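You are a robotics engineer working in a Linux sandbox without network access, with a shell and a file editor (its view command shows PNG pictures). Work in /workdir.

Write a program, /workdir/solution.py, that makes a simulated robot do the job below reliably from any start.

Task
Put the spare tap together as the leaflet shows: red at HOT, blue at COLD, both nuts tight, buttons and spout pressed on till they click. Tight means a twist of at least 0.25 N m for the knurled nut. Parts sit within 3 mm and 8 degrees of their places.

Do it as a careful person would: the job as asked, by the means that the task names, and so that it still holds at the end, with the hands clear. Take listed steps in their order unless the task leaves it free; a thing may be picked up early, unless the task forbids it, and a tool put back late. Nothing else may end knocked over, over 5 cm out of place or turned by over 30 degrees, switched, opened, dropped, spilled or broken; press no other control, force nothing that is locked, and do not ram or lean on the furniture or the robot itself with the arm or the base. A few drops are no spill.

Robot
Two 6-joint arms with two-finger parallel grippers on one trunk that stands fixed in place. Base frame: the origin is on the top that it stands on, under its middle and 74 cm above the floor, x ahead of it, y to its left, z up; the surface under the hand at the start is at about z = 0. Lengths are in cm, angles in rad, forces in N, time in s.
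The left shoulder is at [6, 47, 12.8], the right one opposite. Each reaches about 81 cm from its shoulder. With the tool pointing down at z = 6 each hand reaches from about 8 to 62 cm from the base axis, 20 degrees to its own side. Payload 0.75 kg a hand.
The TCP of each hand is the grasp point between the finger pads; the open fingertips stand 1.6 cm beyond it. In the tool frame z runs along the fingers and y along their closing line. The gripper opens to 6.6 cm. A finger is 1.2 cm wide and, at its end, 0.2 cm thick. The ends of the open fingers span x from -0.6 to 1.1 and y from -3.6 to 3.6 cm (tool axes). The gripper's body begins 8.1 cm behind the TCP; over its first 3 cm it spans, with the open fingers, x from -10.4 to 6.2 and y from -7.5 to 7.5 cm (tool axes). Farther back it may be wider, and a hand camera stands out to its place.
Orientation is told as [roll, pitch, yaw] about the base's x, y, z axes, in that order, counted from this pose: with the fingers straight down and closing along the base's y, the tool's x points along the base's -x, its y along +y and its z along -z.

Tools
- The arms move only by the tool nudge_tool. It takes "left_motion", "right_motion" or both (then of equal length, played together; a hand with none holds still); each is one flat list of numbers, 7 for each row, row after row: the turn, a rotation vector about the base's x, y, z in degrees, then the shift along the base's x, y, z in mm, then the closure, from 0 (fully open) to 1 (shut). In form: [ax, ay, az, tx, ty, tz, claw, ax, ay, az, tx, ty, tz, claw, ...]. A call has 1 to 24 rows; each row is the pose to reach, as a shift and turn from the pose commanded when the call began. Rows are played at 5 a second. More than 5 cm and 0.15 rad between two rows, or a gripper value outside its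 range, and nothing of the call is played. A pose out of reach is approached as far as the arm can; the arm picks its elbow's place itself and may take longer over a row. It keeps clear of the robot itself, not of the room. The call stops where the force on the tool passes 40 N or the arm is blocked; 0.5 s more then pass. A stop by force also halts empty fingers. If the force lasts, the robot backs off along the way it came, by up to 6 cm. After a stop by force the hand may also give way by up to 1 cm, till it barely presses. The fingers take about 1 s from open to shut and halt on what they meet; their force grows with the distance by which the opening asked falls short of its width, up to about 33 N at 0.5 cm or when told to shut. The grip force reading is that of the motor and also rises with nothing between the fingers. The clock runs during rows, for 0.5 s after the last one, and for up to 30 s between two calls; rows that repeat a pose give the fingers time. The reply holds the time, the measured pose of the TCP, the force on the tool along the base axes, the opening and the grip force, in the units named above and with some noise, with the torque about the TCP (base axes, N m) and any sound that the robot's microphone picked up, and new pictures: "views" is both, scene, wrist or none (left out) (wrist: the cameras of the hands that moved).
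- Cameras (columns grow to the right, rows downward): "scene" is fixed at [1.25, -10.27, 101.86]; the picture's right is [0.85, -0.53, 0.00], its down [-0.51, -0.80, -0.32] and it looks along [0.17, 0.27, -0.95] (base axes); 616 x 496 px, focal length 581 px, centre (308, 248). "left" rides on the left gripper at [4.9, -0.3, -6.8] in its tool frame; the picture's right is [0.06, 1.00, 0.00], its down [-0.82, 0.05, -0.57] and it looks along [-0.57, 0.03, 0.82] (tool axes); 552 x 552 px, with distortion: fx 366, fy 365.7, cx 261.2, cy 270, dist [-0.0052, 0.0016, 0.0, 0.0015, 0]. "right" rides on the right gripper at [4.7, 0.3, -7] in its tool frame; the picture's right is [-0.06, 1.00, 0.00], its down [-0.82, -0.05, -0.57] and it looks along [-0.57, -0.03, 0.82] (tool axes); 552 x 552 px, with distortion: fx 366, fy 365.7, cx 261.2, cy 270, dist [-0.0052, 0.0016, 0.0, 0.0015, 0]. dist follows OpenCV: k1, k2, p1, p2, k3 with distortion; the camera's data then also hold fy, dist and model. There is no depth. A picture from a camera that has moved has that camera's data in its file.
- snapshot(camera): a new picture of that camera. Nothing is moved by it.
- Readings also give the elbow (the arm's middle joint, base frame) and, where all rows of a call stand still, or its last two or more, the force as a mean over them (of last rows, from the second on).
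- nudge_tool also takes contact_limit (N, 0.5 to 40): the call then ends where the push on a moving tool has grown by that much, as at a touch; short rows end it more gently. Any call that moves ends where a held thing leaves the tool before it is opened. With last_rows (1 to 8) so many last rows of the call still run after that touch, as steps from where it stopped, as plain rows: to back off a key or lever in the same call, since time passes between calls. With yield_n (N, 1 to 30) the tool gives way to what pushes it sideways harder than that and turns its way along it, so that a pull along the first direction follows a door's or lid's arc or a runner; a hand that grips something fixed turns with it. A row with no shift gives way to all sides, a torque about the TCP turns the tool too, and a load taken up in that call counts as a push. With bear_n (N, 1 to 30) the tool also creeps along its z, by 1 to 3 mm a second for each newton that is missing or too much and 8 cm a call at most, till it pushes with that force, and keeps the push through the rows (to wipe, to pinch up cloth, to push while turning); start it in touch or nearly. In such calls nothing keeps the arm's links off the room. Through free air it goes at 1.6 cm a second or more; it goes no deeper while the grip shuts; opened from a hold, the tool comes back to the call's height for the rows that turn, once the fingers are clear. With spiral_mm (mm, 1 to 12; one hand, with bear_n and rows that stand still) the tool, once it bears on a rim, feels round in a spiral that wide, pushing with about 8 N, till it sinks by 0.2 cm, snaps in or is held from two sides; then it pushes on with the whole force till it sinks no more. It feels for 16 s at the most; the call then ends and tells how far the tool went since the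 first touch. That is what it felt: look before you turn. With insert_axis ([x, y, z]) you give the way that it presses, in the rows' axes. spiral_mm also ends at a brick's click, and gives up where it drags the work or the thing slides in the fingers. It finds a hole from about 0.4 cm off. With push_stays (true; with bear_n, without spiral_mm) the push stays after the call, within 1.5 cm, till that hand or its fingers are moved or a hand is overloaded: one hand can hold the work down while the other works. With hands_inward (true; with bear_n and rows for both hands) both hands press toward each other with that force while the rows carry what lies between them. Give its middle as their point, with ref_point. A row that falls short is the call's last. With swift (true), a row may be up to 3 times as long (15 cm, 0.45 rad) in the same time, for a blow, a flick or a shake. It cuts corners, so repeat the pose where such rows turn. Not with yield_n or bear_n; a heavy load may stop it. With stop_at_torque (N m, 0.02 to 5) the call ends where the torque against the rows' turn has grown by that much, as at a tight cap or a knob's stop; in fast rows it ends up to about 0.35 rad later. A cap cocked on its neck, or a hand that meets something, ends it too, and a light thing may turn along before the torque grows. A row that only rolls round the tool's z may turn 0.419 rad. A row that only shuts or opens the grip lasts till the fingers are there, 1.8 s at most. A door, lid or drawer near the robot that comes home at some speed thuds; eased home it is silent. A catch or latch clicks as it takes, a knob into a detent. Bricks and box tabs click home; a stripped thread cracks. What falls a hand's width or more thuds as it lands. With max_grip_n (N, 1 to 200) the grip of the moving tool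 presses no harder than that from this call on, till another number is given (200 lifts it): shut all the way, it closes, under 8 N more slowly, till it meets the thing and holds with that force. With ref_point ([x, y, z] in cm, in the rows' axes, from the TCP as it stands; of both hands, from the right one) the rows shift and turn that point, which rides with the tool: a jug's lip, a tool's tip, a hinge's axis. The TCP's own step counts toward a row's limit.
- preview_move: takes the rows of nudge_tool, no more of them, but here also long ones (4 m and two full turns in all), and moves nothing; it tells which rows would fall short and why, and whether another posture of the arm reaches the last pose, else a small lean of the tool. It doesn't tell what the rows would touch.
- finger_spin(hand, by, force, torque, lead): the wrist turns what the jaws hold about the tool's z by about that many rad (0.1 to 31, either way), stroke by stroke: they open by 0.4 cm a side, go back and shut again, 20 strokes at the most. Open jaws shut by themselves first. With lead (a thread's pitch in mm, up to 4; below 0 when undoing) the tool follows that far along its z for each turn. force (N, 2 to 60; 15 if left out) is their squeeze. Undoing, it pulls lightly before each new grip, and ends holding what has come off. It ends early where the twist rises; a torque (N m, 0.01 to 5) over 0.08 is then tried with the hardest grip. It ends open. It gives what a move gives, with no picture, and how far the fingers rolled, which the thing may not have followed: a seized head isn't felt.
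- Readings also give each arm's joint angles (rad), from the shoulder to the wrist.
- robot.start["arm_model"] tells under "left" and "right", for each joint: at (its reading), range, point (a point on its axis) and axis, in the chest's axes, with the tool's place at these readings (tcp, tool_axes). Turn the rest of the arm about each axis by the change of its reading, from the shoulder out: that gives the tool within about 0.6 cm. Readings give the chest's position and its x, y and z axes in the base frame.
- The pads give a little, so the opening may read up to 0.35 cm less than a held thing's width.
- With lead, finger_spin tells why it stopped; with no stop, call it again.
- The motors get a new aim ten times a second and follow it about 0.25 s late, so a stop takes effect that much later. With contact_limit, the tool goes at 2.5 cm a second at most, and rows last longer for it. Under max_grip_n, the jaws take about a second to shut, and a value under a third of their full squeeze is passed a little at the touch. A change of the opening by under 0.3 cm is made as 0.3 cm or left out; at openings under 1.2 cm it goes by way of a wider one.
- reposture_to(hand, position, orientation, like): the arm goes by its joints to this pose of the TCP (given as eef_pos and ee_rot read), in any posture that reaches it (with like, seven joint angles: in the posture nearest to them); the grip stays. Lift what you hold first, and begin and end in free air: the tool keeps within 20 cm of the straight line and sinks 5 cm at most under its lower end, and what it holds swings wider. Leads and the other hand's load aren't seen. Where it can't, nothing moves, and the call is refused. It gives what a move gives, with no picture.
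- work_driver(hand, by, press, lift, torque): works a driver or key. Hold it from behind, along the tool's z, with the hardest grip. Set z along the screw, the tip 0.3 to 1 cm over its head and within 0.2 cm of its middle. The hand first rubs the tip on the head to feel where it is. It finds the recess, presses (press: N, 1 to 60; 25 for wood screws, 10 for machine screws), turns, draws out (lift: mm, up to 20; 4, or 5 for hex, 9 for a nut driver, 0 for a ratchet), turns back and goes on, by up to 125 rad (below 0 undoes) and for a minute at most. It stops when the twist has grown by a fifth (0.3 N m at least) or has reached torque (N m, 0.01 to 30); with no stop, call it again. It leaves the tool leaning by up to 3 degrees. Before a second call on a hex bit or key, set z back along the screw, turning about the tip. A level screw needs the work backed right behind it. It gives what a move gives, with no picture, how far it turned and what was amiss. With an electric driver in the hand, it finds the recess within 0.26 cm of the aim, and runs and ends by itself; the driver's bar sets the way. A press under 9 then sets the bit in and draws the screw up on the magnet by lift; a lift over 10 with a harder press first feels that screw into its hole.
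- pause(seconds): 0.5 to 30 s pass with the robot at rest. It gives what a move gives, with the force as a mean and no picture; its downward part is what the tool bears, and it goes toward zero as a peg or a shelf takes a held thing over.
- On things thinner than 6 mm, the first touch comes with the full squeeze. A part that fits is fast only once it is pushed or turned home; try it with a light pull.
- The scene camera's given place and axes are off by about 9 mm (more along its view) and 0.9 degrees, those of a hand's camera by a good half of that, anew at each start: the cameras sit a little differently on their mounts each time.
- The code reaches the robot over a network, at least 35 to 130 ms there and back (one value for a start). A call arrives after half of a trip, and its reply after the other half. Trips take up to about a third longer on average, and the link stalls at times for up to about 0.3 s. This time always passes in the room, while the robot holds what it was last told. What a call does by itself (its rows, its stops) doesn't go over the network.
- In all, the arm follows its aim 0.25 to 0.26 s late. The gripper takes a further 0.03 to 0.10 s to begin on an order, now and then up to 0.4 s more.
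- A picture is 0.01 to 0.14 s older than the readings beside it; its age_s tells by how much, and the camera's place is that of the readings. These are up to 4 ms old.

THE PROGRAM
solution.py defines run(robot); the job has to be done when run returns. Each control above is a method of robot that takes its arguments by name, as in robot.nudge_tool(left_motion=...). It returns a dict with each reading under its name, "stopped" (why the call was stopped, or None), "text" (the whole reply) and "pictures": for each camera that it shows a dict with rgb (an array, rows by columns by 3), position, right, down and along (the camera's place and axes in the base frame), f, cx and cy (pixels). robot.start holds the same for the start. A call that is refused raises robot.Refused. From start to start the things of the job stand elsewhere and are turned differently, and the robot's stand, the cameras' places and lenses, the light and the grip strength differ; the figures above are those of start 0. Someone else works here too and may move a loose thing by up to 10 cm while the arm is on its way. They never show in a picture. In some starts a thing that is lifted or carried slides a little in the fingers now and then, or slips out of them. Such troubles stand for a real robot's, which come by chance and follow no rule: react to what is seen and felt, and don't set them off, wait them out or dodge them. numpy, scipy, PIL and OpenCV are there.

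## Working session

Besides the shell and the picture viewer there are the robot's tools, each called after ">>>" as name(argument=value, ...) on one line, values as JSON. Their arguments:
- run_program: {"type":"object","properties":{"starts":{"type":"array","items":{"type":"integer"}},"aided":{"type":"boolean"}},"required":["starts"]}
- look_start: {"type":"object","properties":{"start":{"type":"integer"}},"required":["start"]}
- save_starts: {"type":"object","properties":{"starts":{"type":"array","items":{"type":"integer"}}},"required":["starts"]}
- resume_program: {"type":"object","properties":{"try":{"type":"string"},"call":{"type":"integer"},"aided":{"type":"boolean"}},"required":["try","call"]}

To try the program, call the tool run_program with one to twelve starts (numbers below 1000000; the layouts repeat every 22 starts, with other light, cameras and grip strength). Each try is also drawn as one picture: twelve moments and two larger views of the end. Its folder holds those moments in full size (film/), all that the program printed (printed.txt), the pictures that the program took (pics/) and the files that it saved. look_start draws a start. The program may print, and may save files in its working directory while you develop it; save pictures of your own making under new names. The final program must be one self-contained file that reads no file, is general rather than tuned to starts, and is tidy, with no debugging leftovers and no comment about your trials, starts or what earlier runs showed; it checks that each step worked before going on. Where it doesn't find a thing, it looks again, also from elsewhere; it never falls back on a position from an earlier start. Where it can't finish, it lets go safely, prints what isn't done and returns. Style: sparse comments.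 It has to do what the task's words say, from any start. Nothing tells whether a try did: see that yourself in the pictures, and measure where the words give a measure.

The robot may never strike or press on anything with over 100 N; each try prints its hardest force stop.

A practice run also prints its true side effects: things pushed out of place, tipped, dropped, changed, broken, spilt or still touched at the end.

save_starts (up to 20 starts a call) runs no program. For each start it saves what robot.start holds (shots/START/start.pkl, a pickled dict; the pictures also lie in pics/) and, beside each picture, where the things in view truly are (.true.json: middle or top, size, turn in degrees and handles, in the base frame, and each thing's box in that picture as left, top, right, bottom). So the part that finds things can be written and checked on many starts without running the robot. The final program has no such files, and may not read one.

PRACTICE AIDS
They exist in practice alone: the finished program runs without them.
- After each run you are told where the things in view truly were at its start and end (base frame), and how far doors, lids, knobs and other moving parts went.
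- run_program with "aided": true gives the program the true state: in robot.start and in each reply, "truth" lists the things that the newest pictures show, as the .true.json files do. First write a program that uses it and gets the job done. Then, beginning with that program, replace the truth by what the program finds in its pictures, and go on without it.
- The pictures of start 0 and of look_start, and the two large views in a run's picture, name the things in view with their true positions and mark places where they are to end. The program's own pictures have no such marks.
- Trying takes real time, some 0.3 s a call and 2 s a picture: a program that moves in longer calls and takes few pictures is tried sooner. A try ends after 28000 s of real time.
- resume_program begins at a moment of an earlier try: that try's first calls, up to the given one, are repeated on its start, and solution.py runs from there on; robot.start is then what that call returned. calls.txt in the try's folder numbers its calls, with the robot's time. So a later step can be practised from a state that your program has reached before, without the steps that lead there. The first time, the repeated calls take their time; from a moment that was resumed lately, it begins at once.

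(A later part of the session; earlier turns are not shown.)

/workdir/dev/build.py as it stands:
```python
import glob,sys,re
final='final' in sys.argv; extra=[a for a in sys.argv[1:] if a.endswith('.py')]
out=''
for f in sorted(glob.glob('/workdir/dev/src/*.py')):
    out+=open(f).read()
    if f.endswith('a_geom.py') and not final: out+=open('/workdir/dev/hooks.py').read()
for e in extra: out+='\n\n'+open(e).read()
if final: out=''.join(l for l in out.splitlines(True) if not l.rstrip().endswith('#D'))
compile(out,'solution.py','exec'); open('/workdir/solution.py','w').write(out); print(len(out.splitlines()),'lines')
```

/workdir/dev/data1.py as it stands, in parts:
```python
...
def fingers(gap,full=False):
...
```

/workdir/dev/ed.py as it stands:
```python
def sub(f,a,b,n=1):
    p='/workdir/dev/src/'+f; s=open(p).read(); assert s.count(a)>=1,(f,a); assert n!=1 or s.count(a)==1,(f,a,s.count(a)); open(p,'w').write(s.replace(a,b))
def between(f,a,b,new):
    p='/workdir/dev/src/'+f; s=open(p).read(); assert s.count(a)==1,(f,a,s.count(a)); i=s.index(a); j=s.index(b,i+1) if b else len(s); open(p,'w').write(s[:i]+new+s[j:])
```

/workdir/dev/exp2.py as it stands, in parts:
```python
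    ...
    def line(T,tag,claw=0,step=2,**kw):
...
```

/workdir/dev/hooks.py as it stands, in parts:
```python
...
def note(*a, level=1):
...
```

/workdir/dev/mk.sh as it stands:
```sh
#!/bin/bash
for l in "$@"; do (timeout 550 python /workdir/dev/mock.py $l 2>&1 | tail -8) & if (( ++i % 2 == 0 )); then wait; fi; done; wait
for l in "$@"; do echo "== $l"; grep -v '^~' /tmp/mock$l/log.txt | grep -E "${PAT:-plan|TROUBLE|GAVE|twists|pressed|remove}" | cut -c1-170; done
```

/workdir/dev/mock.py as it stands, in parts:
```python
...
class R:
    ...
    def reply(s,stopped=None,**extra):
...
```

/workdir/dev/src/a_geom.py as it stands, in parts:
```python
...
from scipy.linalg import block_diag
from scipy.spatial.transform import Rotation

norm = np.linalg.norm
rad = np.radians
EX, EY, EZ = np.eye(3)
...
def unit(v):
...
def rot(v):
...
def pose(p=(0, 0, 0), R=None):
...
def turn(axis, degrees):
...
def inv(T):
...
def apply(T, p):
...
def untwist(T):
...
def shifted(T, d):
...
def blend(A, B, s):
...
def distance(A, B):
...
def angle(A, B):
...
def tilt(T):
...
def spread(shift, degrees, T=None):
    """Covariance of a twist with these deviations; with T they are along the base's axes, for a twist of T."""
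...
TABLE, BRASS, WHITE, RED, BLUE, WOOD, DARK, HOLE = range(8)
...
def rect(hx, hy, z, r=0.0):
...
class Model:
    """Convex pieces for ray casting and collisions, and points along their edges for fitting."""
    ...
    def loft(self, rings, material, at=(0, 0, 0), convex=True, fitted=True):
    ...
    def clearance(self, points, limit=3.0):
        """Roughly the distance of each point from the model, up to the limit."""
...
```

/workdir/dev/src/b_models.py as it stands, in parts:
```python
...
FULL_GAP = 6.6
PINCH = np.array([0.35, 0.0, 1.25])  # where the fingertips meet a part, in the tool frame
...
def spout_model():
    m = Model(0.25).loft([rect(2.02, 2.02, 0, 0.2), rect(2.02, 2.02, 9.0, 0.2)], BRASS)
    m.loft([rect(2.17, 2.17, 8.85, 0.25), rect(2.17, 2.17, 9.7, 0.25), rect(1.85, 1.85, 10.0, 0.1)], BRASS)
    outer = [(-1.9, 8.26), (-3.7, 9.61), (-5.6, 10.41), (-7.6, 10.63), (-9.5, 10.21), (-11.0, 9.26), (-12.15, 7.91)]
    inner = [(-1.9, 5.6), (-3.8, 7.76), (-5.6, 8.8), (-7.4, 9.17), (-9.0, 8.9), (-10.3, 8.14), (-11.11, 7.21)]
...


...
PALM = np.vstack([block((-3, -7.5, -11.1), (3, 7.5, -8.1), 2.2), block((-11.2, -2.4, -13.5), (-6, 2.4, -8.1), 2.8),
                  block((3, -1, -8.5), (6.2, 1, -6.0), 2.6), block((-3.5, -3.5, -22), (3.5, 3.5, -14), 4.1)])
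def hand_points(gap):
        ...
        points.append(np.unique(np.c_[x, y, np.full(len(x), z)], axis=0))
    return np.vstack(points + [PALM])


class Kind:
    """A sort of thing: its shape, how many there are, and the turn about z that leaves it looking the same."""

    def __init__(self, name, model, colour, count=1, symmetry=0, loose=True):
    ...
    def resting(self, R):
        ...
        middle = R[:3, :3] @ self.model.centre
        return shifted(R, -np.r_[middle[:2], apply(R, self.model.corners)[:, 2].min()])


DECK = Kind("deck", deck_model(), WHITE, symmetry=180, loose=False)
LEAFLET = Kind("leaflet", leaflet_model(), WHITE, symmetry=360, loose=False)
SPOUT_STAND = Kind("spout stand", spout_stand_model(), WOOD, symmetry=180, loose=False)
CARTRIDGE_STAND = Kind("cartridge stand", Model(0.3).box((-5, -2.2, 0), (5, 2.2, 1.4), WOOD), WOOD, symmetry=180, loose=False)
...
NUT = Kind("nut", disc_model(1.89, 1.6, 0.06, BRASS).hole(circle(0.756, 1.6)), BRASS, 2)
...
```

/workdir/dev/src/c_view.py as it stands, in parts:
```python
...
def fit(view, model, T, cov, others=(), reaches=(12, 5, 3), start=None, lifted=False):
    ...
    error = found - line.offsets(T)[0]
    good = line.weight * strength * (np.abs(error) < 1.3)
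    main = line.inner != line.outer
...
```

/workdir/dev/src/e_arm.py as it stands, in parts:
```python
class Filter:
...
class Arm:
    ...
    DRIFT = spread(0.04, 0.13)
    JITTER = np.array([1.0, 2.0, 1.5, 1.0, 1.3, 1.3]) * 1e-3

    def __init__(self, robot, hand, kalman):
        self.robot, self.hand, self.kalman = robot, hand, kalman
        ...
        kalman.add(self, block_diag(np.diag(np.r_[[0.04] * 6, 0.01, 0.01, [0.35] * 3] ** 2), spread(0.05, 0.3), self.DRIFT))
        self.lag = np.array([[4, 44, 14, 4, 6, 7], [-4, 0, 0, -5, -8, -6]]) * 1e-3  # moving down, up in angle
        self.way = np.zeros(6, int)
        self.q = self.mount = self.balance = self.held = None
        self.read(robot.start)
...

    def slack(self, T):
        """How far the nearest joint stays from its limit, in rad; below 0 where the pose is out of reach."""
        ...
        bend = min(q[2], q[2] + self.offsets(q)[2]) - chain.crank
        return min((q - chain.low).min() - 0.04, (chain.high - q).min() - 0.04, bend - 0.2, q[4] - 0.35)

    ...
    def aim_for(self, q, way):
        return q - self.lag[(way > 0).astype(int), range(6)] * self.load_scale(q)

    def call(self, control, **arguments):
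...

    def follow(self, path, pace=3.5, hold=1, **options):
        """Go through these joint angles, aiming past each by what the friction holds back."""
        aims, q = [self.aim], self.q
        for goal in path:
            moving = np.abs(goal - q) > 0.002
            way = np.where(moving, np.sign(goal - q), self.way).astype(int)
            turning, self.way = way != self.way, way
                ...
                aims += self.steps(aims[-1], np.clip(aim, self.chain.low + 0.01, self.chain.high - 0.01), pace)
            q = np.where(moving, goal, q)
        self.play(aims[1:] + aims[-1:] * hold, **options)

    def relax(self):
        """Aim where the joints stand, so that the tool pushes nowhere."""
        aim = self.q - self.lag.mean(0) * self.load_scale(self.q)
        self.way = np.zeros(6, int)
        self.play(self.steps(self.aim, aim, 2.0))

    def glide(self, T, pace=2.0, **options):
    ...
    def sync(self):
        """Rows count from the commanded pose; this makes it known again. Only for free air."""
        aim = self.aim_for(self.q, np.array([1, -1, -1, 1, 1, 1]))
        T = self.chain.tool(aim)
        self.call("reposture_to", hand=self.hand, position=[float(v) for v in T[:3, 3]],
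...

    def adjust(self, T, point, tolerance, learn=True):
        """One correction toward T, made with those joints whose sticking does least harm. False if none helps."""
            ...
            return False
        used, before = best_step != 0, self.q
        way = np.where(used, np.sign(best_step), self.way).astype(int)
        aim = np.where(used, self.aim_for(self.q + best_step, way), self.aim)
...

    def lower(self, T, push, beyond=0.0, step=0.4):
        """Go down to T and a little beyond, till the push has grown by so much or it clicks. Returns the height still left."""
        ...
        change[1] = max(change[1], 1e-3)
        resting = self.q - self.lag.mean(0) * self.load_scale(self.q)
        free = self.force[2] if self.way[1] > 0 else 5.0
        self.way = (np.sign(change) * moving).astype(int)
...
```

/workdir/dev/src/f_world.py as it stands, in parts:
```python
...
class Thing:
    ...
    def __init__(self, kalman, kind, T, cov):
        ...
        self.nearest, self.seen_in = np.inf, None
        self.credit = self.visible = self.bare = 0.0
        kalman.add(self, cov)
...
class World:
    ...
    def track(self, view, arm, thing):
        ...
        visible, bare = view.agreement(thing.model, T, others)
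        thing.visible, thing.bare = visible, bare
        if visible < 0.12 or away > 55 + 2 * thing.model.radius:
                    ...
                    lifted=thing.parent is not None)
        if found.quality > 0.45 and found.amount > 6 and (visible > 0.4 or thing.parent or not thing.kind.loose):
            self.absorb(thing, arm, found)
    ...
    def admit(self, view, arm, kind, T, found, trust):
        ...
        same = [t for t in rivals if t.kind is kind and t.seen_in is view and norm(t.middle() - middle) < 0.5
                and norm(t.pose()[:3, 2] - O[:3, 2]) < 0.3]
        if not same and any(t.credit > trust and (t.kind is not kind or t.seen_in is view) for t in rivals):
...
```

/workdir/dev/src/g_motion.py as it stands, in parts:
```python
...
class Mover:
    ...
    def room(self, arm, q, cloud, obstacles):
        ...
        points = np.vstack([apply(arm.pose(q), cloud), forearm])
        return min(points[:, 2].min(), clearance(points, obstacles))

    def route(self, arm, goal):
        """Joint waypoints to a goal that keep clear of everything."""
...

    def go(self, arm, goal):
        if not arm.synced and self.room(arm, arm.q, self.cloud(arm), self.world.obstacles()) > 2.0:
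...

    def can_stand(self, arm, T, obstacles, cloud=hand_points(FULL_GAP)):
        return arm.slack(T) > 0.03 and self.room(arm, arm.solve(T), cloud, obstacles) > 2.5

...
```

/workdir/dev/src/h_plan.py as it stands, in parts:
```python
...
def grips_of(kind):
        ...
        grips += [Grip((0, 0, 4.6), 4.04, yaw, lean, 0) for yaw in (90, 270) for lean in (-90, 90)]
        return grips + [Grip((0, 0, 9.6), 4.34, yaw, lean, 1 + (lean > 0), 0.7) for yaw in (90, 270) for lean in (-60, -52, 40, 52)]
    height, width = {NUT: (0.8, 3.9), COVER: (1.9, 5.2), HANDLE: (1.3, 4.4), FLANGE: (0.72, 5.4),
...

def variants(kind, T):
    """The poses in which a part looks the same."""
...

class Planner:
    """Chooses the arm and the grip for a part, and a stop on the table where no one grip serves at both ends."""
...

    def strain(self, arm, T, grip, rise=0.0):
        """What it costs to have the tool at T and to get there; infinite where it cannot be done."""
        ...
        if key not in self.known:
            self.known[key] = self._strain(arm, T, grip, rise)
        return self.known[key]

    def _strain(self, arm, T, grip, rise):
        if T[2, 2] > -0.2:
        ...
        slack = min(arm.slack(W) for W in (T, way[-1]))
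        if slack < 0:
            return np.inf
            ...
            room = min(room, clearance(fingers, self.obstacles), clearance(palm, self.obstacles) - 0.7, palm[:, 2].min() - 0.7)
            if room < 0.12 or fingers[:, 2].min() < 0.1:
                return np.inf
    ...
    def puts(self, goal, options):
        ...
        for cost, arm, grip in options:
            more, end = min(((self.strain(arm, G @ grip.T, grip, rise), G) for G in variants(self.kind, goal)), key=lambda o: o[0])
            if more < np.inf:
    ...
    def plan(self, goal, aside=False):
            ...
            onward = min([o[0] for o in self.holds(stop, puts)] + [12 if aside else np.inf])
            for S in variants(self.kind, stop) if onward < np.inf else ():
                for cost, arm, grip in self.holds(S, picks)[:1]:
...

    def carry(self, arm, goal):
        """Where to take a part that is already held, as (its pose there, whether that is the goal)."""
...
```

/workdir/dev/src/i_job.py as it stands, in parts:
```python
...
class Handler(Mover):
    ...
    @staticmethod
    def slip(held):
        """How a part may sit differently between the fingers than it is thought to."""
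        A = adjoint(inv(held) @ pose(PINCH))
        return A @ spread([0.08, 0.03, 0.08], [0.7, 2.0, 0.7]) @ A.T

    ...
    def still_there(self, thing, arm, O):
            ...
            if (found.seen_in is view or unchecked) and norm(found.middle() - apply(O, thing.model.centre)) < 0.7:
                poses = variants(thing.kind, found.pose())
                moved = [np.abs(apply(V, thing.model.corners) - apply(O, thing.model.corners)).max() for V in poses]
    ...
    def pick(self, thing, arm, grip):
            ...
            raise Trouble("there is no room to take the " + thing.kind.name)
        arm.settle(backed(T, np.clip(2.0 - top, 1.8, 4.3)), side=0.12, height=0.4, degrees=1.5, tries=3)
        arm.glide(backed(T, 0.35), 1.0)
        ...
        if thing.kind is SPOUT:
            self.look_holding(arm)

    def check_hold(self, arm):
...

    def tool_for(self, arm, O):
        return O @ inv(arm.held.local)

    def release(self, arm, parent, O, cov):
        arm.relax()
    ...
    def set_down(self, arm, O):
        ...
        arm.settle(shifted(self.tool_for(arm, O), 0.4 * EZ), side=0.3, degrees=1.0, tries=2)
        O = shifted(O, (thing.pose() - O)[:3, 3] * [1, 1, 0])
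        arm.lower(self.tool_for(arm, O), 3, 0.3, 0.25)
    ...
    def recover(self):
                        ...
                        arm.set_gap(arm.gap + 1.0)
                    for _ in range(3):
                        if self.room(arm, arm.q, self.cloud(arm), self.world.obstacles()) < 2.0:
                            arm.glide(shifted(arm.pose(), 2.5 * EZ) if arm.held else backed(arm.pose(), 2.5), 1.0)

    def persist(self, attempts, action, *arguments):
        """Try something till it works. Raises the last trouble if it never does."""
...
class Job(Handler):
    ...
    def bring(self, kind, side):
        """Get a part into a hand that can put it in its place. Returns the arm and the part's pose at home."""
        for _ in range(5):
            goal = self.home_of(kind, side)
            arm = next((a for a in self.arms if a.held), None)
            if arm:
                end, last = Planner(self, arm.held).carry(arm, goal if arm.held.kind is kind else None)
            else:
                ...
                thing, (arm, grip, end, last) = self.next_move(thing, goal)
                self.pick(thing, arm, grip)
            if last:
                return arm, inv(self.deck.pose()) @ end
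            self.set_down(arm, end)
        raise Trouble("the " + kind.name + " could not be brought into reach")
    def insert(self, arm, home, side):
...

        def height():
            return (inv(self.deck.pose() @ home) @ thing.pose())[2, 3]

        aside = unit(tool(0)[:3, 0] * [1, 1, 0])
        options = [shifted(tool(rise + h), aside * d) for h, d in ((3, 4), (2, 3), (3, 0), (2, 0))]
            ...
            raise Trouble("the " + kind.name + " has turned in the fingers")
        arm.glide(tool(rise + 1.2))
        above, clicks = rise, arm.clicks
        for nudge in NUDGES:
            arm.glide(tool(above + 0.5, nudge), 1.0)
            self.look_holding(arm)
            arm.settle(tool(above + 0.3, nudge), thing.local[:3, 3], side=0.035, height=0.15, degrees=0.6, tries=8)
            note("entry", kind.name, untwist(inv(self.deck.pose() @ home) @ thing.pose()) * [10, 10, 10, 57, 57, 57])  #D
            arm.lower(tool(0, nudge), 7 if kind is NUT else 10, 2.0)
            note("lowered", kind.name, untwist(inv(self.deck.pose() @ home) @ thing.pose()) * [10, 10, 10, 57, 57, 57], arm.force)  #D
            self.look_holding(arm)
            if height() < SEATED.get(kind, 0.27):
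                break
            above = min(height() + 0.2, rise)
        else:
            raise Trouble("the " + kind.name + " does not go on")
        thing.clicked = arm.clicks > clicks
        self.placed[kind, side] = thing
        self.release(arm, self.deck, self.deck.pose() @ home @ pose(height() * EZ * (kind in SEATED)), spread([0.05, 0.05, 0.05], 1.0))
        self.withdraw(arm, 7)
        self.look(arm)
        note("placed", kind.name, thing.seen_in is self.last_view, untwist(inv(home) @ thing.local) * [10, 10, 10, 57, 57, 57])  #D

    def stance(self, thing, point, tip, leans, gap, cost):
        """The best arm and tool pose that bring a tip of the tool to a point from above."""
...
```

View /workdir/pics/m1.png

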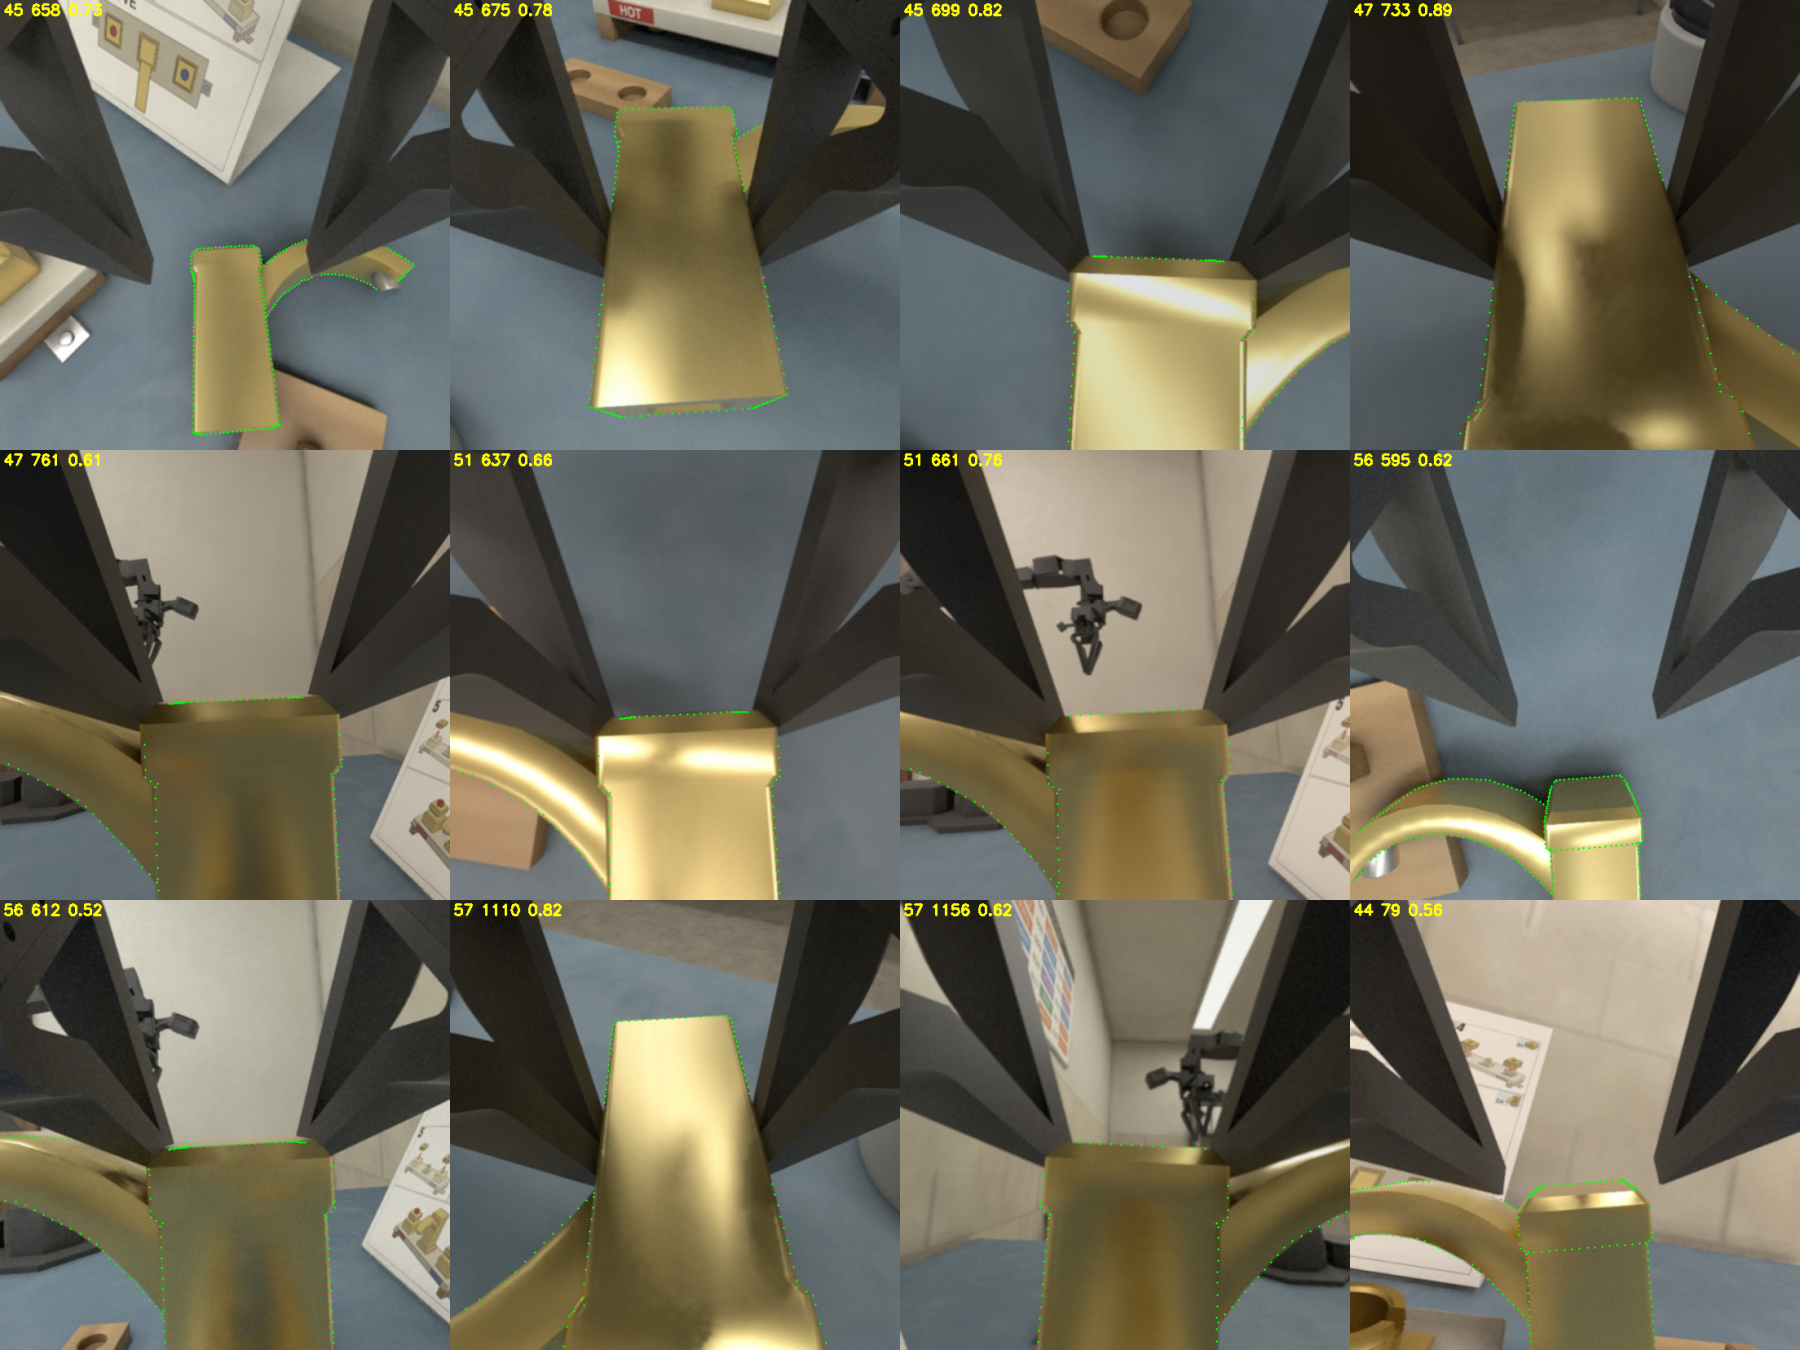

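```bash
cd /workdir; cp -r dev/src dev/src_017; cat > /tmp/e1.py <<'E'
exec(open('/workdir/dev/ed.py').read())
# models
sub('b_models.py','''    m = Model(0.25).loft([rect(2.02, 2.02, 0, 0.2), rect(2.02, 2.02, 9.0, 0.2)], BRASS)
    m.loft([rect(2.17, 2.17, 8.85, 0.25), rect(2.17, 2.17, 9.7, 0.25), rect(1.85, 1.85, 10.0, 0.1)], BRASS)
''','''    m = Model(0.25).loft([rect(2.02, 2.02, 0, 0.2), rect(2.02, 2.02, 8.4, 0.2)], BRASS)
    m.loft([rect(half, half, z, r) for half, z, r in ((2.04, 8.25, 0.2), (2.19, 8.4, 0.25), (2.19, 9.53, 0.25), (1.87, 9.97, 0.1))], BRASS)
''')
sub('b_models.py','''    return np.vstack(points + [PALM])

''','''    return np.vstack(points + [PALM])


OPEN_HAND = hand_points(FULL_GAP)

''')
sub('b_models.py','''        return shifted(R, -np.r_[middle[:2], apply(R, self.model.corners)[:, 2].min()])
''','''        return shifted(R, -np.r_[middle[:2], apply(R, self.model.corners)[:, 2].min()])

    def variants(self, T, step=30):
        """The poses in which it looks the same."""
        return [T @ turn(EZ, yaw) for yaw in range(0, 360, self.symmetry or step)]
''')
sub('c_view.py','(np.abs(error) < 1.3)','(np.abs(error) < 1.05 + 0.022 * view.f / apply(T, line.points)[:, 2])')
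# arm
sub('e_arm.py','''    JITTER = np.array([1.0, 2.0, 1.5, 1.0, 1.3, 1.3]) * 1e-3
''','''    JITTER = np.array([1.0, 2.0, 1.5, 1.0, 1.3, 1.3]) * 1e-3
    LAG = np.array([[3, 47, 15, 2, 4, 3], [-4, 4, -1, -2, -5, -3]]) * 1e-3  # behind the aim, moving down and up in angle
''')
sub('e_arm.py','''        self.lag = np.array([[4, 44, 14, 4, 6, 7], [-4, 0, 0, -5, -8, -6]]) * 1e-3  # moving down, up in angle
        self.way = np.zeros(6, int)
''','''        self.lag, self.bias, self.way = self.LAG.copy(), np.zeros(6), np.zeros(6, int)
''')
sub('e_arm.py','''    def slack(self, T):''','''    def own_room(self, T):
        """How far the hand keeps from this arm's own turret."""
        points = apply(T, OPEN_HAND) - self.chain.shoulder
        return (norm(points[:, :2], axis=1) + np.maximum(points[:, 2] - 4.2, 0)).min() - 10.5

    def slack(self, T):''')
sub('e_arm.py','''        return min((q - chain.low).min() - 0.04, (chain.high - q).min() - 0.04, bend - 0.2, q[4] - 0.35)''',
'''        return min((q - chain.low).min() - 0.04, (chain.high - q).min() - 0.04, bend - 0.2, q[4] - 0.35,
                   0.06 * (self.own_room(T) - 1.7))''')
sub('e_arm.py','''        return q - self.lag[(way > 0).astype(int), range(6)] * self.load_scale(q)
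''','''        """The aim that brings each joint to q when it comes that way, or leaves it at rest where the way is 0."""
        share = (way + 1) / 2
        return q - self.bias - (self.lag[0] * (1 - share) + self.lag[1] * share) * self.load_scale(q)

    def learn(self, moved):
        """Take in how far these joints truly lag. After a stop it is the aim itself that is in doubt."""
        surplus = moved * (self.aim_for(self.q, self.way) - self.aim)
        if self.synced:
            self.bias = np.clip(self.bias + 0.45 * surplus, -0.03, 0.03)
            self.lag[(self.way > 0).astype(int), range(6)] += 0.15 * surplus
            self.lag = np.clip(self.lag, self.LAG - 0.006, self.LAG + 0.006)
        else:
            self.aim = self.aim + 0.7 * surplus
''')
sub('e_arm.py','''        aims, q = [self.aim], self.q
        for goal in path:
            moving = np.abs(goal - q) > 0.002
''','''        aims, q, run = [self.aim], self.q, np.zeros(6)
        self.bias = self.bias * (0.5 if norm(path[-1] - q) > 0.5 else 1)
        for goal in path:
            moving = np.abs(goal - q) > 0.002
''')
sub('e_arm.py','''            q = np.where(moving, goal, q)
        self.play(aims[1:] + aims[-1:] * hold, **options)
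''','''            run = run * ~turning + moving * np.abs(goal - q)
            q = np.where(moving, goal, q)
        self.play(aims[1:] + aims[-1:], **options)
        self.learn(run > 0.015)
''')
sub('e_arm.py','def follow(self, path, pace=3.5, hold=1, **options)','def follow(self, path, pace=3.5, **options)')
sub('e_arm.py','''        aim = self.q - self.lag.mean(0) * self.load_scale(self.q)
        self.way = np.zeros(6, int)
        self.play(self.steps(self.aim, aim, 2.0))
''','''        self.way, self.bias = np.zeros(6, int), np.zeros(6)
        self.play(self.steps(self.aim, self.aim_for(self.q, self.way), 2.0))
''')
sub('e_arm.py','''        aim = self.aim_for(self.q, np.array([1, -1, -1, 1, 1, 1]))
''','''        self.way = np.array([0, -1, -1, 0, 0, 0])
        aim = self.aim_for(self.q, self.way)
''')
sub('e_arm.py','def adjust(self, T, point, tolerance, learn=True)','def adjust(self, T, point, tolerance)')
between('e_arm.py','''        used, before = best_step != 0, self.q
''','''    def lower(self''','''        before = self.q  #D
        used = best_step != 0
        self.way = way = np.where(used, np.sign(best_step), self.way).astype(int)
        least = np.maximum(0.3 * np.abs(best_step), 0.0007)
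        aim = self.aim + used * way * np.maximum((self.aim_for(self.q + best_step, way) - self.aim) * way, least)
        self.play(self.steps(self.aim, aim, 1.0) + [aim])
        note(self.hand, "adjust", miss * tolerance * [10, 10, 10, 57, 57, 57], "want", best_step * 1e3, "got", (self.q - before) * 1e3, "lag", (self.q - self.aim) * 1e3, self.force, level=2)  #D
        self.learn(used)
        return True

    def settle(self, T, point=PINCH, side=0.05, height=0.15, degrees=0.7, tries=6):
        """Bring a point of the tool to where it is at T. Returns how far off it stays."""
        tolerance = np.r_[side, side, height, [rad(degrees)] * 3]
        for _ in range(tries):
            if not self.adjust(T, point, tolerance):
                break
        return norm(apply(T, point) - apply(self.pose(), point))

''')
sub('e_arm.py','''        resting = self.q - self.lag.mean(0) * self.load_scale(self.q)
''','''        resting = self.aim_for(self.q, np.zeros(6))
''')
# world
sub('f_world.py','''                and norm(t.pose()[:3, 2] - O[:3, 2]) < 0.3]''','''                and min(angle(V, O) for V in kind.variants(t.pose(), 10)) < 17]''')
sub('f_world.py','self.credit = self.visible = self.bare = 0.0','self.credit = self.quality = self.visible = self.bare = 0.0')
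sub('f_world.py','thing.visible, thing.bare = visible, bare','thing.visible, thing.bare, thing.quality = visible, bare, 0.0')
sub('f_world.py','''        if found.quality > 0.45 and found.amount > 6 and (visible''','''        thing.quality = found.quality
        if found.quality > 0.45 and found.amount > 6 and (visible''')
# motion
sub('g_motion.py','''        return min(points[:, 2].min(), clearance(points, obstacles))''','''        return min(points[:, 2].min(), clearance(points, obstacles), arm.own_room(T))''')
sub('g_motion.py','cloud=hand_points(FULL_GAP)):','):')
sub('g_motion.py','def can_stand(self, arm, T, obstacles, ):','def can_stand(self, arm, T, obstacles):')
sub('g_motion.py','self.room(arm, arm.solve(T), cloud, obstacles) > 2.5','self.room(arm, arm.solve(T), OPEN_HAND, obstacles) > 2.5')
between('g_motion.py','    def route(self','    def go(self','''    def stations(self, arm, ends):
        """Joint angles that a route may pass through: above its ends, and anywhere high over the table."""
        chain, poses = arm.chain, []
        for T in ends:
            inward = unit((chain.shoulder - T[:3, 3]) * [1, 1, 0])
            poses += [shifted(T, rise * EZ + back * inward) for rise in (3, 6, 10, 15, 22) for back in (0, 8)]
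        for _ in range(30):
            T = blend(*ends, self.random.uniform())
            poses.append(shifted(T, self.random.uniform((-10, -15, 0), (25, 15, 25))))
        return [arm.home] + [arm.solve(T) for T in poses if arm.slack(T) > 0]

    def route(self, arm, goal):
        """Joint waypoints of the shortest way found to a goal that keeps clear of everything."""
        cloud, obstacles = self.cloud(arm), self.world.obstacles()
        ends = [(arm.pose(q), self.room(arm, q, cloud, obstacles)) for q in (arm.q, goal)]
        nodes = np.array([arm.q, goal, *self.stations(arm, [T for T, _ in ends])])

        def clear(a, b, leeway):
            for q in self.random.permutation(arm.steps(a, b, 1.8)):
                wanted = min([2.2] + [room - 0.25 + 0.3 * distance(arm.pose(q), T) for T, room in ends])
                if self.room(arm, q, cloud, obstacles) < wanted - leeway:
                    return False
            return True

        for leeway in (0, 0.9):
            length, checked = norm((nodes[:, None] - nodes) * [45, 45, 30, 10, 12, 8], axis=2) + 4, set()
            for _ in range(400):
                total, onward = dijkstra(length, indices=1, return_predecessors=True)
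                if total[0] == np.inf:
                    break
                path = [0]
                while path[-1] != 1:
                    path.append(onward[path[-1]])
                for a, b in set(zip(path, path[1:])) - checked:
                    if not clear(nodes[a], nodes[b], leeway):
                        length[a, b] = length[b, a] = 0
                        break
                    checked.add((a, b))
                else:
                    note(arm.hand, "route", path, "leeway", leeway, _, ends[1][0][:3, 3], level=1 if leeway else 2)  #D
                    return list(nodes[path[1:]])
        raise Trouble("no clear way was found")

''')
sub('a_geom.py','from scipy.spatial','from scipy.sparse.csgraph import dijkstra\nfrom scipy.spatial')
between('h_plan.py','def variants(kind, T):','class Planner','')
sub('h_plan.py','variants(self.kind, goal)','self.kind.variants(goal)')
sub('h_plan.py','variants(self.kind, stop)','self.kind.variants(stop)',2)
sub('i_job.py','variants(thing.kind, found.pose())','thing.kind.variants(found.pose())')
E
python /tmp/e1.py && python dev/build.py; grep -n "slip\|TEXT\|TROUBLE" runs/015_start15/log.txt | head -12 | cut -c1-260
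```

```text
2027 lines
582: 252 TEXT nudge_tool ['stopped in row 20 (left hand): the torque grew by the amount asked; the commanded pose is now the measured one']
614: 279 TEXT nudge_tool ['stopped in row 7 (right hand): the held thing left the tool; the commanded pose is now the measured one']
615: 279 TROUBLE the arm was stopped
617: 279 TROUBLE the nut slipped out
662: 296 TEXT nudge_tool ['stopped in row 1 (right hand): the held thing left the tool; the commanded pose is now the measured one']
663: 296 TROUBLE the arm was stopped
665: 296 TROUBLE the nut slipped out
795: 369 TEXT nudge_tool ['stopped in row 5 (right hand): the torque grew by the amount asked; the commanded pose is now the measured one']
807: 394 TEXT nudge_tool ['stopped in row 16 (right hand): the torque grew by the amount asked; the commanded pose is now the measured one']
1225: 625 TEXT nudge_tool ['heard: snap']
1272: 661 TROUBLE the red button did not click
1290: 678 TROUBLE the red button did not click
```

```bash
cd /workdir; cat > /tmp/e2.py <<'E'
exec(open('/workdir/dev/ed.py').read())
between('h_plan.py','    def carry(self',None,'''    def as_held(self, arm):
        grip = copy.copy(arm.grip)
        grip.T = inv(self.thing.local)
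        return grip

    def carry(self, arm, goal):
        """Where to take a part that is already held, as (its pose there, whether that is the goal)."""
        grip = self.as_held(arm)
        for _, _, _, end in self.puts(goal, [(0, arm, grip)]) if goal is not None else ():
            return end, True
        stops = [(rank, S) for rank, stop in self.stops() for S in self.kind.variants(stop)]
        for lean in (0, 15, -15, 30, -30, 45, -45, 70, -70):  # a part that has swung far is left to drop flat
            options = [(rank, pose(S[:3, 3] * [1, 1, 0]) @ self.kind.resting(pose(R=S[:3, :3]) @ turn(grip.T[:3, 1], lean)) if lean else S)
                       for rank, S in stops]
            cost, end = min(((rank + self.strain(arm, S @ grip.T, grip), S) for rank, S in options),
                            key=lambda o: o[0], default=(np.inf, None))
            if cost < np.inf:
                return end, False
        raise Trouble("there is no place to put the " + self.kind.name)
''')
sub('h_plan.py','4.34, yaw','4.38, yaw')
between('i_job.py','''        arm.settle(backed(T, np.clip(2.0 - top''','    def tool_for','''        arm.settle(backed(T, np.clip(2.0 - top, 1.8, 4.3)), side=0.1, height=0.4, degrees=1.2, tries=5)
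        arm.glide(backed(T, 0.35), 1.0)
        miss = arm.settle(T, side=0.06, height=0.08, degrees=1.0, tries=6)
        note("pick", thing.kind.name, arm.hand, untwist(inv(T) @ arm.pose()) * [10, 10, 10, 57, 57, 57], arm.force)  #D
        if miss > 0.3:
            self.shunned.append((arm, T))
            raise Trouble("the fingers did not get round the " + thing.kind.name)
        seen = inv(arm.pose()) @ thing.pose()
        arm.set_gap(0, rows=7)
        note("gap", arm.gap, arm.reply[arm.hand + "_finger_force"])  #D
        if abs(arm.gap - grip.width + 0.1) > 0.4:
            self.shunned.append((arm, T))
            raise Trouble("the " + thing.kind.name + " was not gripped")
        held = inv(grip.T)
        held[[0, 2], 3] = seen[[0, 2], 3]
        thing.attach(arm, arm.pose() @ held, self.slip(held))
        arm.held, arm.held_well = thing, True
        self.lift(arm)
        if thing.kind is SPOUT:
            arm.held_well = self.look_holding(arm) and norm(apply(thing.local @ grip.T, PINCH) - PINCH) < 0.45

    def lift(self, arm):
        """Raise a part off the table, first drawing it out from under whatever hangs over it."""
        T, obstacles = arm.pose(), self.world.obstacles()
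        cloud = apply(T, self.cloud(arm))
        wanted = min(clearance(cloud, obstacles), 0.5) - 0.15
        steps = [far * rot(EZ * rad(yaw))[:, 0] for far in (0, 1, 2, 3, 4.5) for yaw in range(0, 360 if far else 1, 30)]
        for step in steps:
            way = [*np.linspace(0, step, 4), *np.linspace(step, step + 4.5 * EZ, 7)]
            if arm.slack(shifted(T, step)) > -0.02 and all(clearance(cloud + d, obstacles) > wanted for d in way):
                if step.any():
                    note("drawn out", step)  #D
                    arm.glide(shifted(T, 1.15 * step + 0.2 * EZ), 0.7)
                break
        arm.glide(shifted(arm.pose(), 2.5 * EZ), 1.0)
        up = shifted(arm.pose(), 2 * EZ)
        arm.glide(up if arm.slack(up) > 0 else backed(arm.pose(), 2))

    def check_hold(self, arm):
        thing = arm.held
        if thing and arm.gap < 0.25:
            arm.held = None
            self.lose(thing)
            raise Trouble("the " + thing.kind.name + " slipped out")

    def refind_held(self, arm, view):
        """Try the places to which a part may have slid or swung between the fingers."""
        thing, others, fits = arm.held, self.world.bodies(arm, [arm.held]), []
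        for yaw, swing, dx, dz in itertools.product((0, 90) if thing.kind in CARTRIDGES else (0,), sorted(range(-84, 85, 12), key=abs),
                                                    (0, -0.6, 0.6), (0, 0.6, 1.2, -0.6)):
            local = pose(PINCH + (dx, 0, dz)) @ turn(EY, swing) @ pose(-PINCH) @ thing.local @ turn(EZ, yaw)
            found = fit(view, thing.model, inv(arm.mount) @ local, self.slip(local, 6), others, (18, 9, 4), lifted=True)
            fits.append((found.quality * found.amount * (1 - abs(swing) / 400), found))
        (merit, found), (plain, unmoved) = max(fits, key=lambda f: f[0]), fits[0]
        note("refind", "best %.0f q %.2f plain %.0f q %.2f" % (merit, found.quality, plain, unmoved.quality))  #D
        if found.quality > 0.55 and found.amount > 12 and merit > 1.2 * plain:
            thing.attach(arm, arm.camera() @ found.T, self.slip(arm.mount @ found.T, 2))
            self.world.track(view, arm, thing)
        elif unmoved.quality > 0.35 and plain > 0.8 * merit and distance(arm.mount @ unmoved.T, thing.local) < 0.4:
            thing.seen_in = view

    def look_holding(self, arm):
        """Update where the held part sits between the fingers. False if it cannot be made out."""
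        self.check_hold(arm)
        thing = arm.held
        self.world.kalman.loosen(thing.slot, self.slip(thing.local, 0.45))
        view = self.look(arm, False)
        self.check_hold(arm)
        if thing.seen_in is not view or thing.quality < 0.65:
            self.refind_held(arm, view)
        note("held", thing.seen_in is view, untwist(pose(-PINCH) @ thing.local @ arm.grip.T @ pose(PINCH)) * [10, 10, 10, 57, 57, 57], arm.gap, "q %.2f" % thing.quality)  #D
        return thing.seen_in is view

''')
sub('i_job.py','''    def slip(held):''','''    def slip(held, scale=1.0):''')
sub('i_job.py','''        return A @ spread([0.08, 0.03, 0.08], [0.7, 2.0, 0.7]) @ A.T''','''        return A @ spread([0.08 * scale, 0.03 * scale ** 0.5, 0.08 * scale], [0.7 * scale ** 0.5, 2.0 * scale, 0.7 * scale ** 0.5]) @ A.T''')
between('i_job.py','''        self.look_holding(arm)
        arm.glide(shifted(self.tool_for(arm, O), 0.6''','''        O = shifted(O, (thing''','''        seen = self.look_holding(arm)
        self.check_room(arm, O)
        if seen:
            arm.glide(shifted(self.tool_for(arm, O), 0.6 * EZ))
            arm.settle(shifted(self.tool_for(arm, O), 0.4 * EZ), side=0.3, degrees=1.0, tries=3)
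''')
sub('i_job.py','''    def release(self''','''    def check_room(self, arm, O, rise=1.5):
        planner = Planner(self, arm.held)
        if planner.strain(arm, self.tool_for(arm, O), planner.as_held(arm), rise, 0.1) == np.inf:
            raise Trouble("the " + arm.held.kind.name + " has moved in the fingers")

    def release(self''')
between('i_job.py','''                    for _ in range(3):
                        if self.room''','    def persist','''                    T, cloud, obstacles = arm.pose(), self.cloud(arm), self.world.obstacles()
                    ways = [shifted(T, d * EZ) if arm.held else backed(T, d) for d in np.arange(0, 12, 1.5)]
                    ways = ways[:1] + [W for W in ways[1:] if arm.slack(W) > min(arm.slack(T), 0) - 0.02]
                    best = np.argmax([round(3 * min(self.room(arm, arm.solve(W), cloud, obstacles), 2.3)) for W in ways])
                    if best:
                        arm.glide(ways[best], 1.0)

''')
sub('i_job.py','''goal if arm.held.kind is kind else None)''','''goal if arm.held.kind is kind and arm.held_well else None)''')
sub('i_job.py','''                self.pick(thing, arm, grip)
''','''                self.pick(thing, arm, grip)
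                if not arm.held_well:
                    continue
''')
sub('i_job.py','for _ in range(5):\n            goal','for _ in range(7):\n            goal')
between('i_job.py','''        def height():''','''        aside = unit''','''        def miss():
            return inv(self.deck.pose() @ home) @ thing.pose()

        def watch():
            arm.held_well = self.look_holding(arm)
            if not arm.held_well:
                raise Trouble("the " + kind.name + " cannot be made out between the fingers")
            self.check_room(arm, self.deck.pose() @ home, rise)

''')
between('i_job.py','''        self.look_holding(arm)
        if arm.slack(tool(0))''','''        self.withdraw(arm, 7)
        self.look(arm)''','''        watch()
        arm.glide(tool(rise + 1.2))
        above, clicks = rise, arm.clicks
        for nudge in NUDGES:
            arm.glide(tool(above + 0.5, nudge), 1.0)
            watch()
            arm.settle(tool(above + 0.3, nudge), thing.local[:3, 3], side=0.035, height=0.15, degrees=0.6, tries=9)
            note("entry", kind.name, untwist(miss()) * [10, 10, 10, 57, 57, 57])  #D
            arm.lower(tool(0, nudge), 7 if kind is NUT else 10, 2.0)
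            note("lowered", kind.name, untwist(miss()) * [10, 10, 10, 57, 57, 57], arm.force)  #D
            seen = self.look_holding(arm)
            beside, height = norm(miss()[:2, 3]), miss()[2, 3]
            if seen and -0.45 < height < SEATED.get(kind, 0.27) and beside < 0.4 and tilt(miss()) < 7:
                break
            above = np.clip(height + 0.2, 0.5, rise) if seen and beside < 0.4 and tilt(miss()) < 7 else rise
            arm.glide(shifted(arm.pose(), max(above + 0.3 - height, 0.3) * EZ), 1.0)
        else:
            arm.held_well = False
            raise Trouble("the " + kind.name + " does not go on")
        thing.clicked = arm.clicks > clicks
        self.placed[kind, side] = thing
        self.release(arm, self.deck, self.deck.pose() @ home @ pose(height * EZ * (kind in SEATED)), spread([0.05, 0.05, 0.05], 1.0))
''')
sub('h_plan.py','''    def strain(self, arm, T, grip, rise=0.0):''','''    def strain(self, arm, T, grip, rise=0.0, leeway=0.0):''')
sub('h_plan.py','self._strain(arm, T, grip, rise)\n','self._strain(arm, T, grip, rise, leeway)\n')
sub('h_plan.py','def _strain(self, arm, T, grip, rise):','def _strain(self, arm, T, grip, rise, leeway):')
sub('h_plan.py','if slack < 0:','if slack < -0.35 * leeway:')
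sub('h_plan.py','if room < 0.12 or fingers[:, 2].min() < 0.1:','if room < 0.12 - 3 * leeway or fingers[:, 2].min() < 0.1 - 3 * leeway:')
E
python /tmp/e2.py && python dev/build.py && dev/mk.sh 5 10
```

```text
2078 lines
Stopped because the nut was not gripped. Not done: nut at HOT, nut at COLD, cover at HOT, cover at COLD, handle at HOT, handle at COLD, red button at HOT, blue button at COLD, flange, spout
mock 10 35 s
mock 5 42 s
== 5
 37 plan red cartridge [42.51  9.99  3.1 ] 18 28 cost 0.2 ('left', 0, array([34.92, 15.  ,  4.5 ]), True)
 69 plan blue cartridge [28.73  5.89  3.1 ] 31 46 cost 2.1 ('right', 0, array([34.92, -5.01,  4.5 ]), True)
 102 plan nut [12.25 13.69  0.8 ] 86 84 cost 0.2 ('left', 0, array([34.93, 15.  ,  5.5 ]), True)
 188 twists [0.0, np.float64(0.4), np.float64(0.4), np.float64(0.4), np.float64(0.4), np.float64(0.4), np.float64(0.4), np.float64(0.4), np.float64(0.4), np.float64(0.4),
 213 twists [0.0, np.float64(0.4), np.float64(0.4), np.float64(0.4), np.float64(0.4), np.float64(0.4), np.float64(0.4), np.float64(0.4), np.float64(0.4), np.float64(0.4),
 217 plan nut [21.76 -8.79  0.8 ] 111 132 cost 0.2 ('right', 0, array([34.95, -5.  ,  5.5 ]), True)
 302 twists [0.0, np.float64(0.4), np.float64(0.4), np.float64(0.4), np.float64(0.4), np.float64(0.4), np.float64(0.4), np.float64(0.4), np.float64(0.4), np.float64(0.4),
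 327 twists [0.0, np.float64(0.4), np.float64(0.4), np.float64(0.4), np.float64(0.4), np.float64(0.4), np.float64(0.4), np.float64(0.4), np.float64(0.4), np.float64(0.4),
 331 plan cover [38.55 25.09  1.65] 16 28 cost 0.3 ('left', 0, array([34.96, 15.  ,  4.  ]), True)
 374 plan cover [27.66 30.5   1.65] 28 44 cost 2.8 ('left', 16, array([34.96, -5.  ,  4.  ]), True)
 415 plan handle [41.85 38.59  1.05] 20 28 cost 0.2 ('left', 0, array([34.95, 15.  ,  7.73]), True)
 448 plan handle [21.76 43.39  1.05] 2 44 cost 5.5 ('left', 16, array([34.96, -5.  ,  7.73]), True)
 482 plan red button [18.77 21.79  0.58] 73 84 cost 0.8 ('left', 0, array([34.95, 15.  , 10.  ]), True)
 507 plan blue button [13.87 21.    0.58] 78 132 cost 4.0 ('left', 16, array([34.96, -5.  , 10.  ]), True)
 530 plan flange [ 21.36 -19.79   0.65] 23 52 cost 4.0 ('right', 8, array([34.96,  5.  ,  4.  ]), True)
 568 plan spout [ 27.77 -34.68   2.1 ] 2 26 cost 8.5 ('right', 90, array([11.58, -9.43,  2.19]), False)
 591 plan spout [17.99 -5.97  2.19] 5 26 cost 1.8 ('right', -60, array([34.97,  5.  ,  5.3 ]), True)
== 10
 98 plan red cartridge [42.    1.14  3.1 ] 23 54 cost 1.7 ('left', -8, array([29.91,  4.94,  4.51]), True)
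 130 plan blue cartridge [19.32 21.44  3.1 ] 25 30 cost 6.4 ('left', 0, array([ 9., -9.,  0.]), False)
 132 remove cover [ 38.72 -24.85   1.62]
 151 remove handle [ 39.11 -25.25   1.04]
 151 plan blue cartridge [ 9.01 -9.03  3.1 ] 11 30 cost 0.3 ('right', 0, array([ 29.9 , -15.06,   4.51]), True)
 182 plan nut [ 19.42 -12.36   0.8 ] 84 156 cost 1.8 ('right', -8, array([29.91,  4.94,  5.51]), True)
 268 twists [0.0, np.float64(0.4), np.float64(0.4), np.float64(0.4), np.float64(0.4), np.float64(0.4), np.float64(0.4), np.float64(0.4), np.float64(0.4), np.float64(0.4),
 274 TROUBLE the nut was not gripped
 321 twists [0.0, np.float64(0.4), np.float64(0.4), np.float64(0.4), np.float64(0.4), np.float64(0.4), np.float64(0.4), np.float64(0.4), np.float64(0.4), np.float64(0.4),
 327 TROUBLE the nut was not gripped
 334 TROUBLE the nut was not gripped
 341 TROUBLE the nut was not gripped
 348 TROUBLE the nut was not gripped
 355 TROUBLE the nut was not gripped
 362 TROUBLE the nut was not gripped
 369 TROUBLE the nut was not gripped
 371 GAVE UP the nut was not gripped
```

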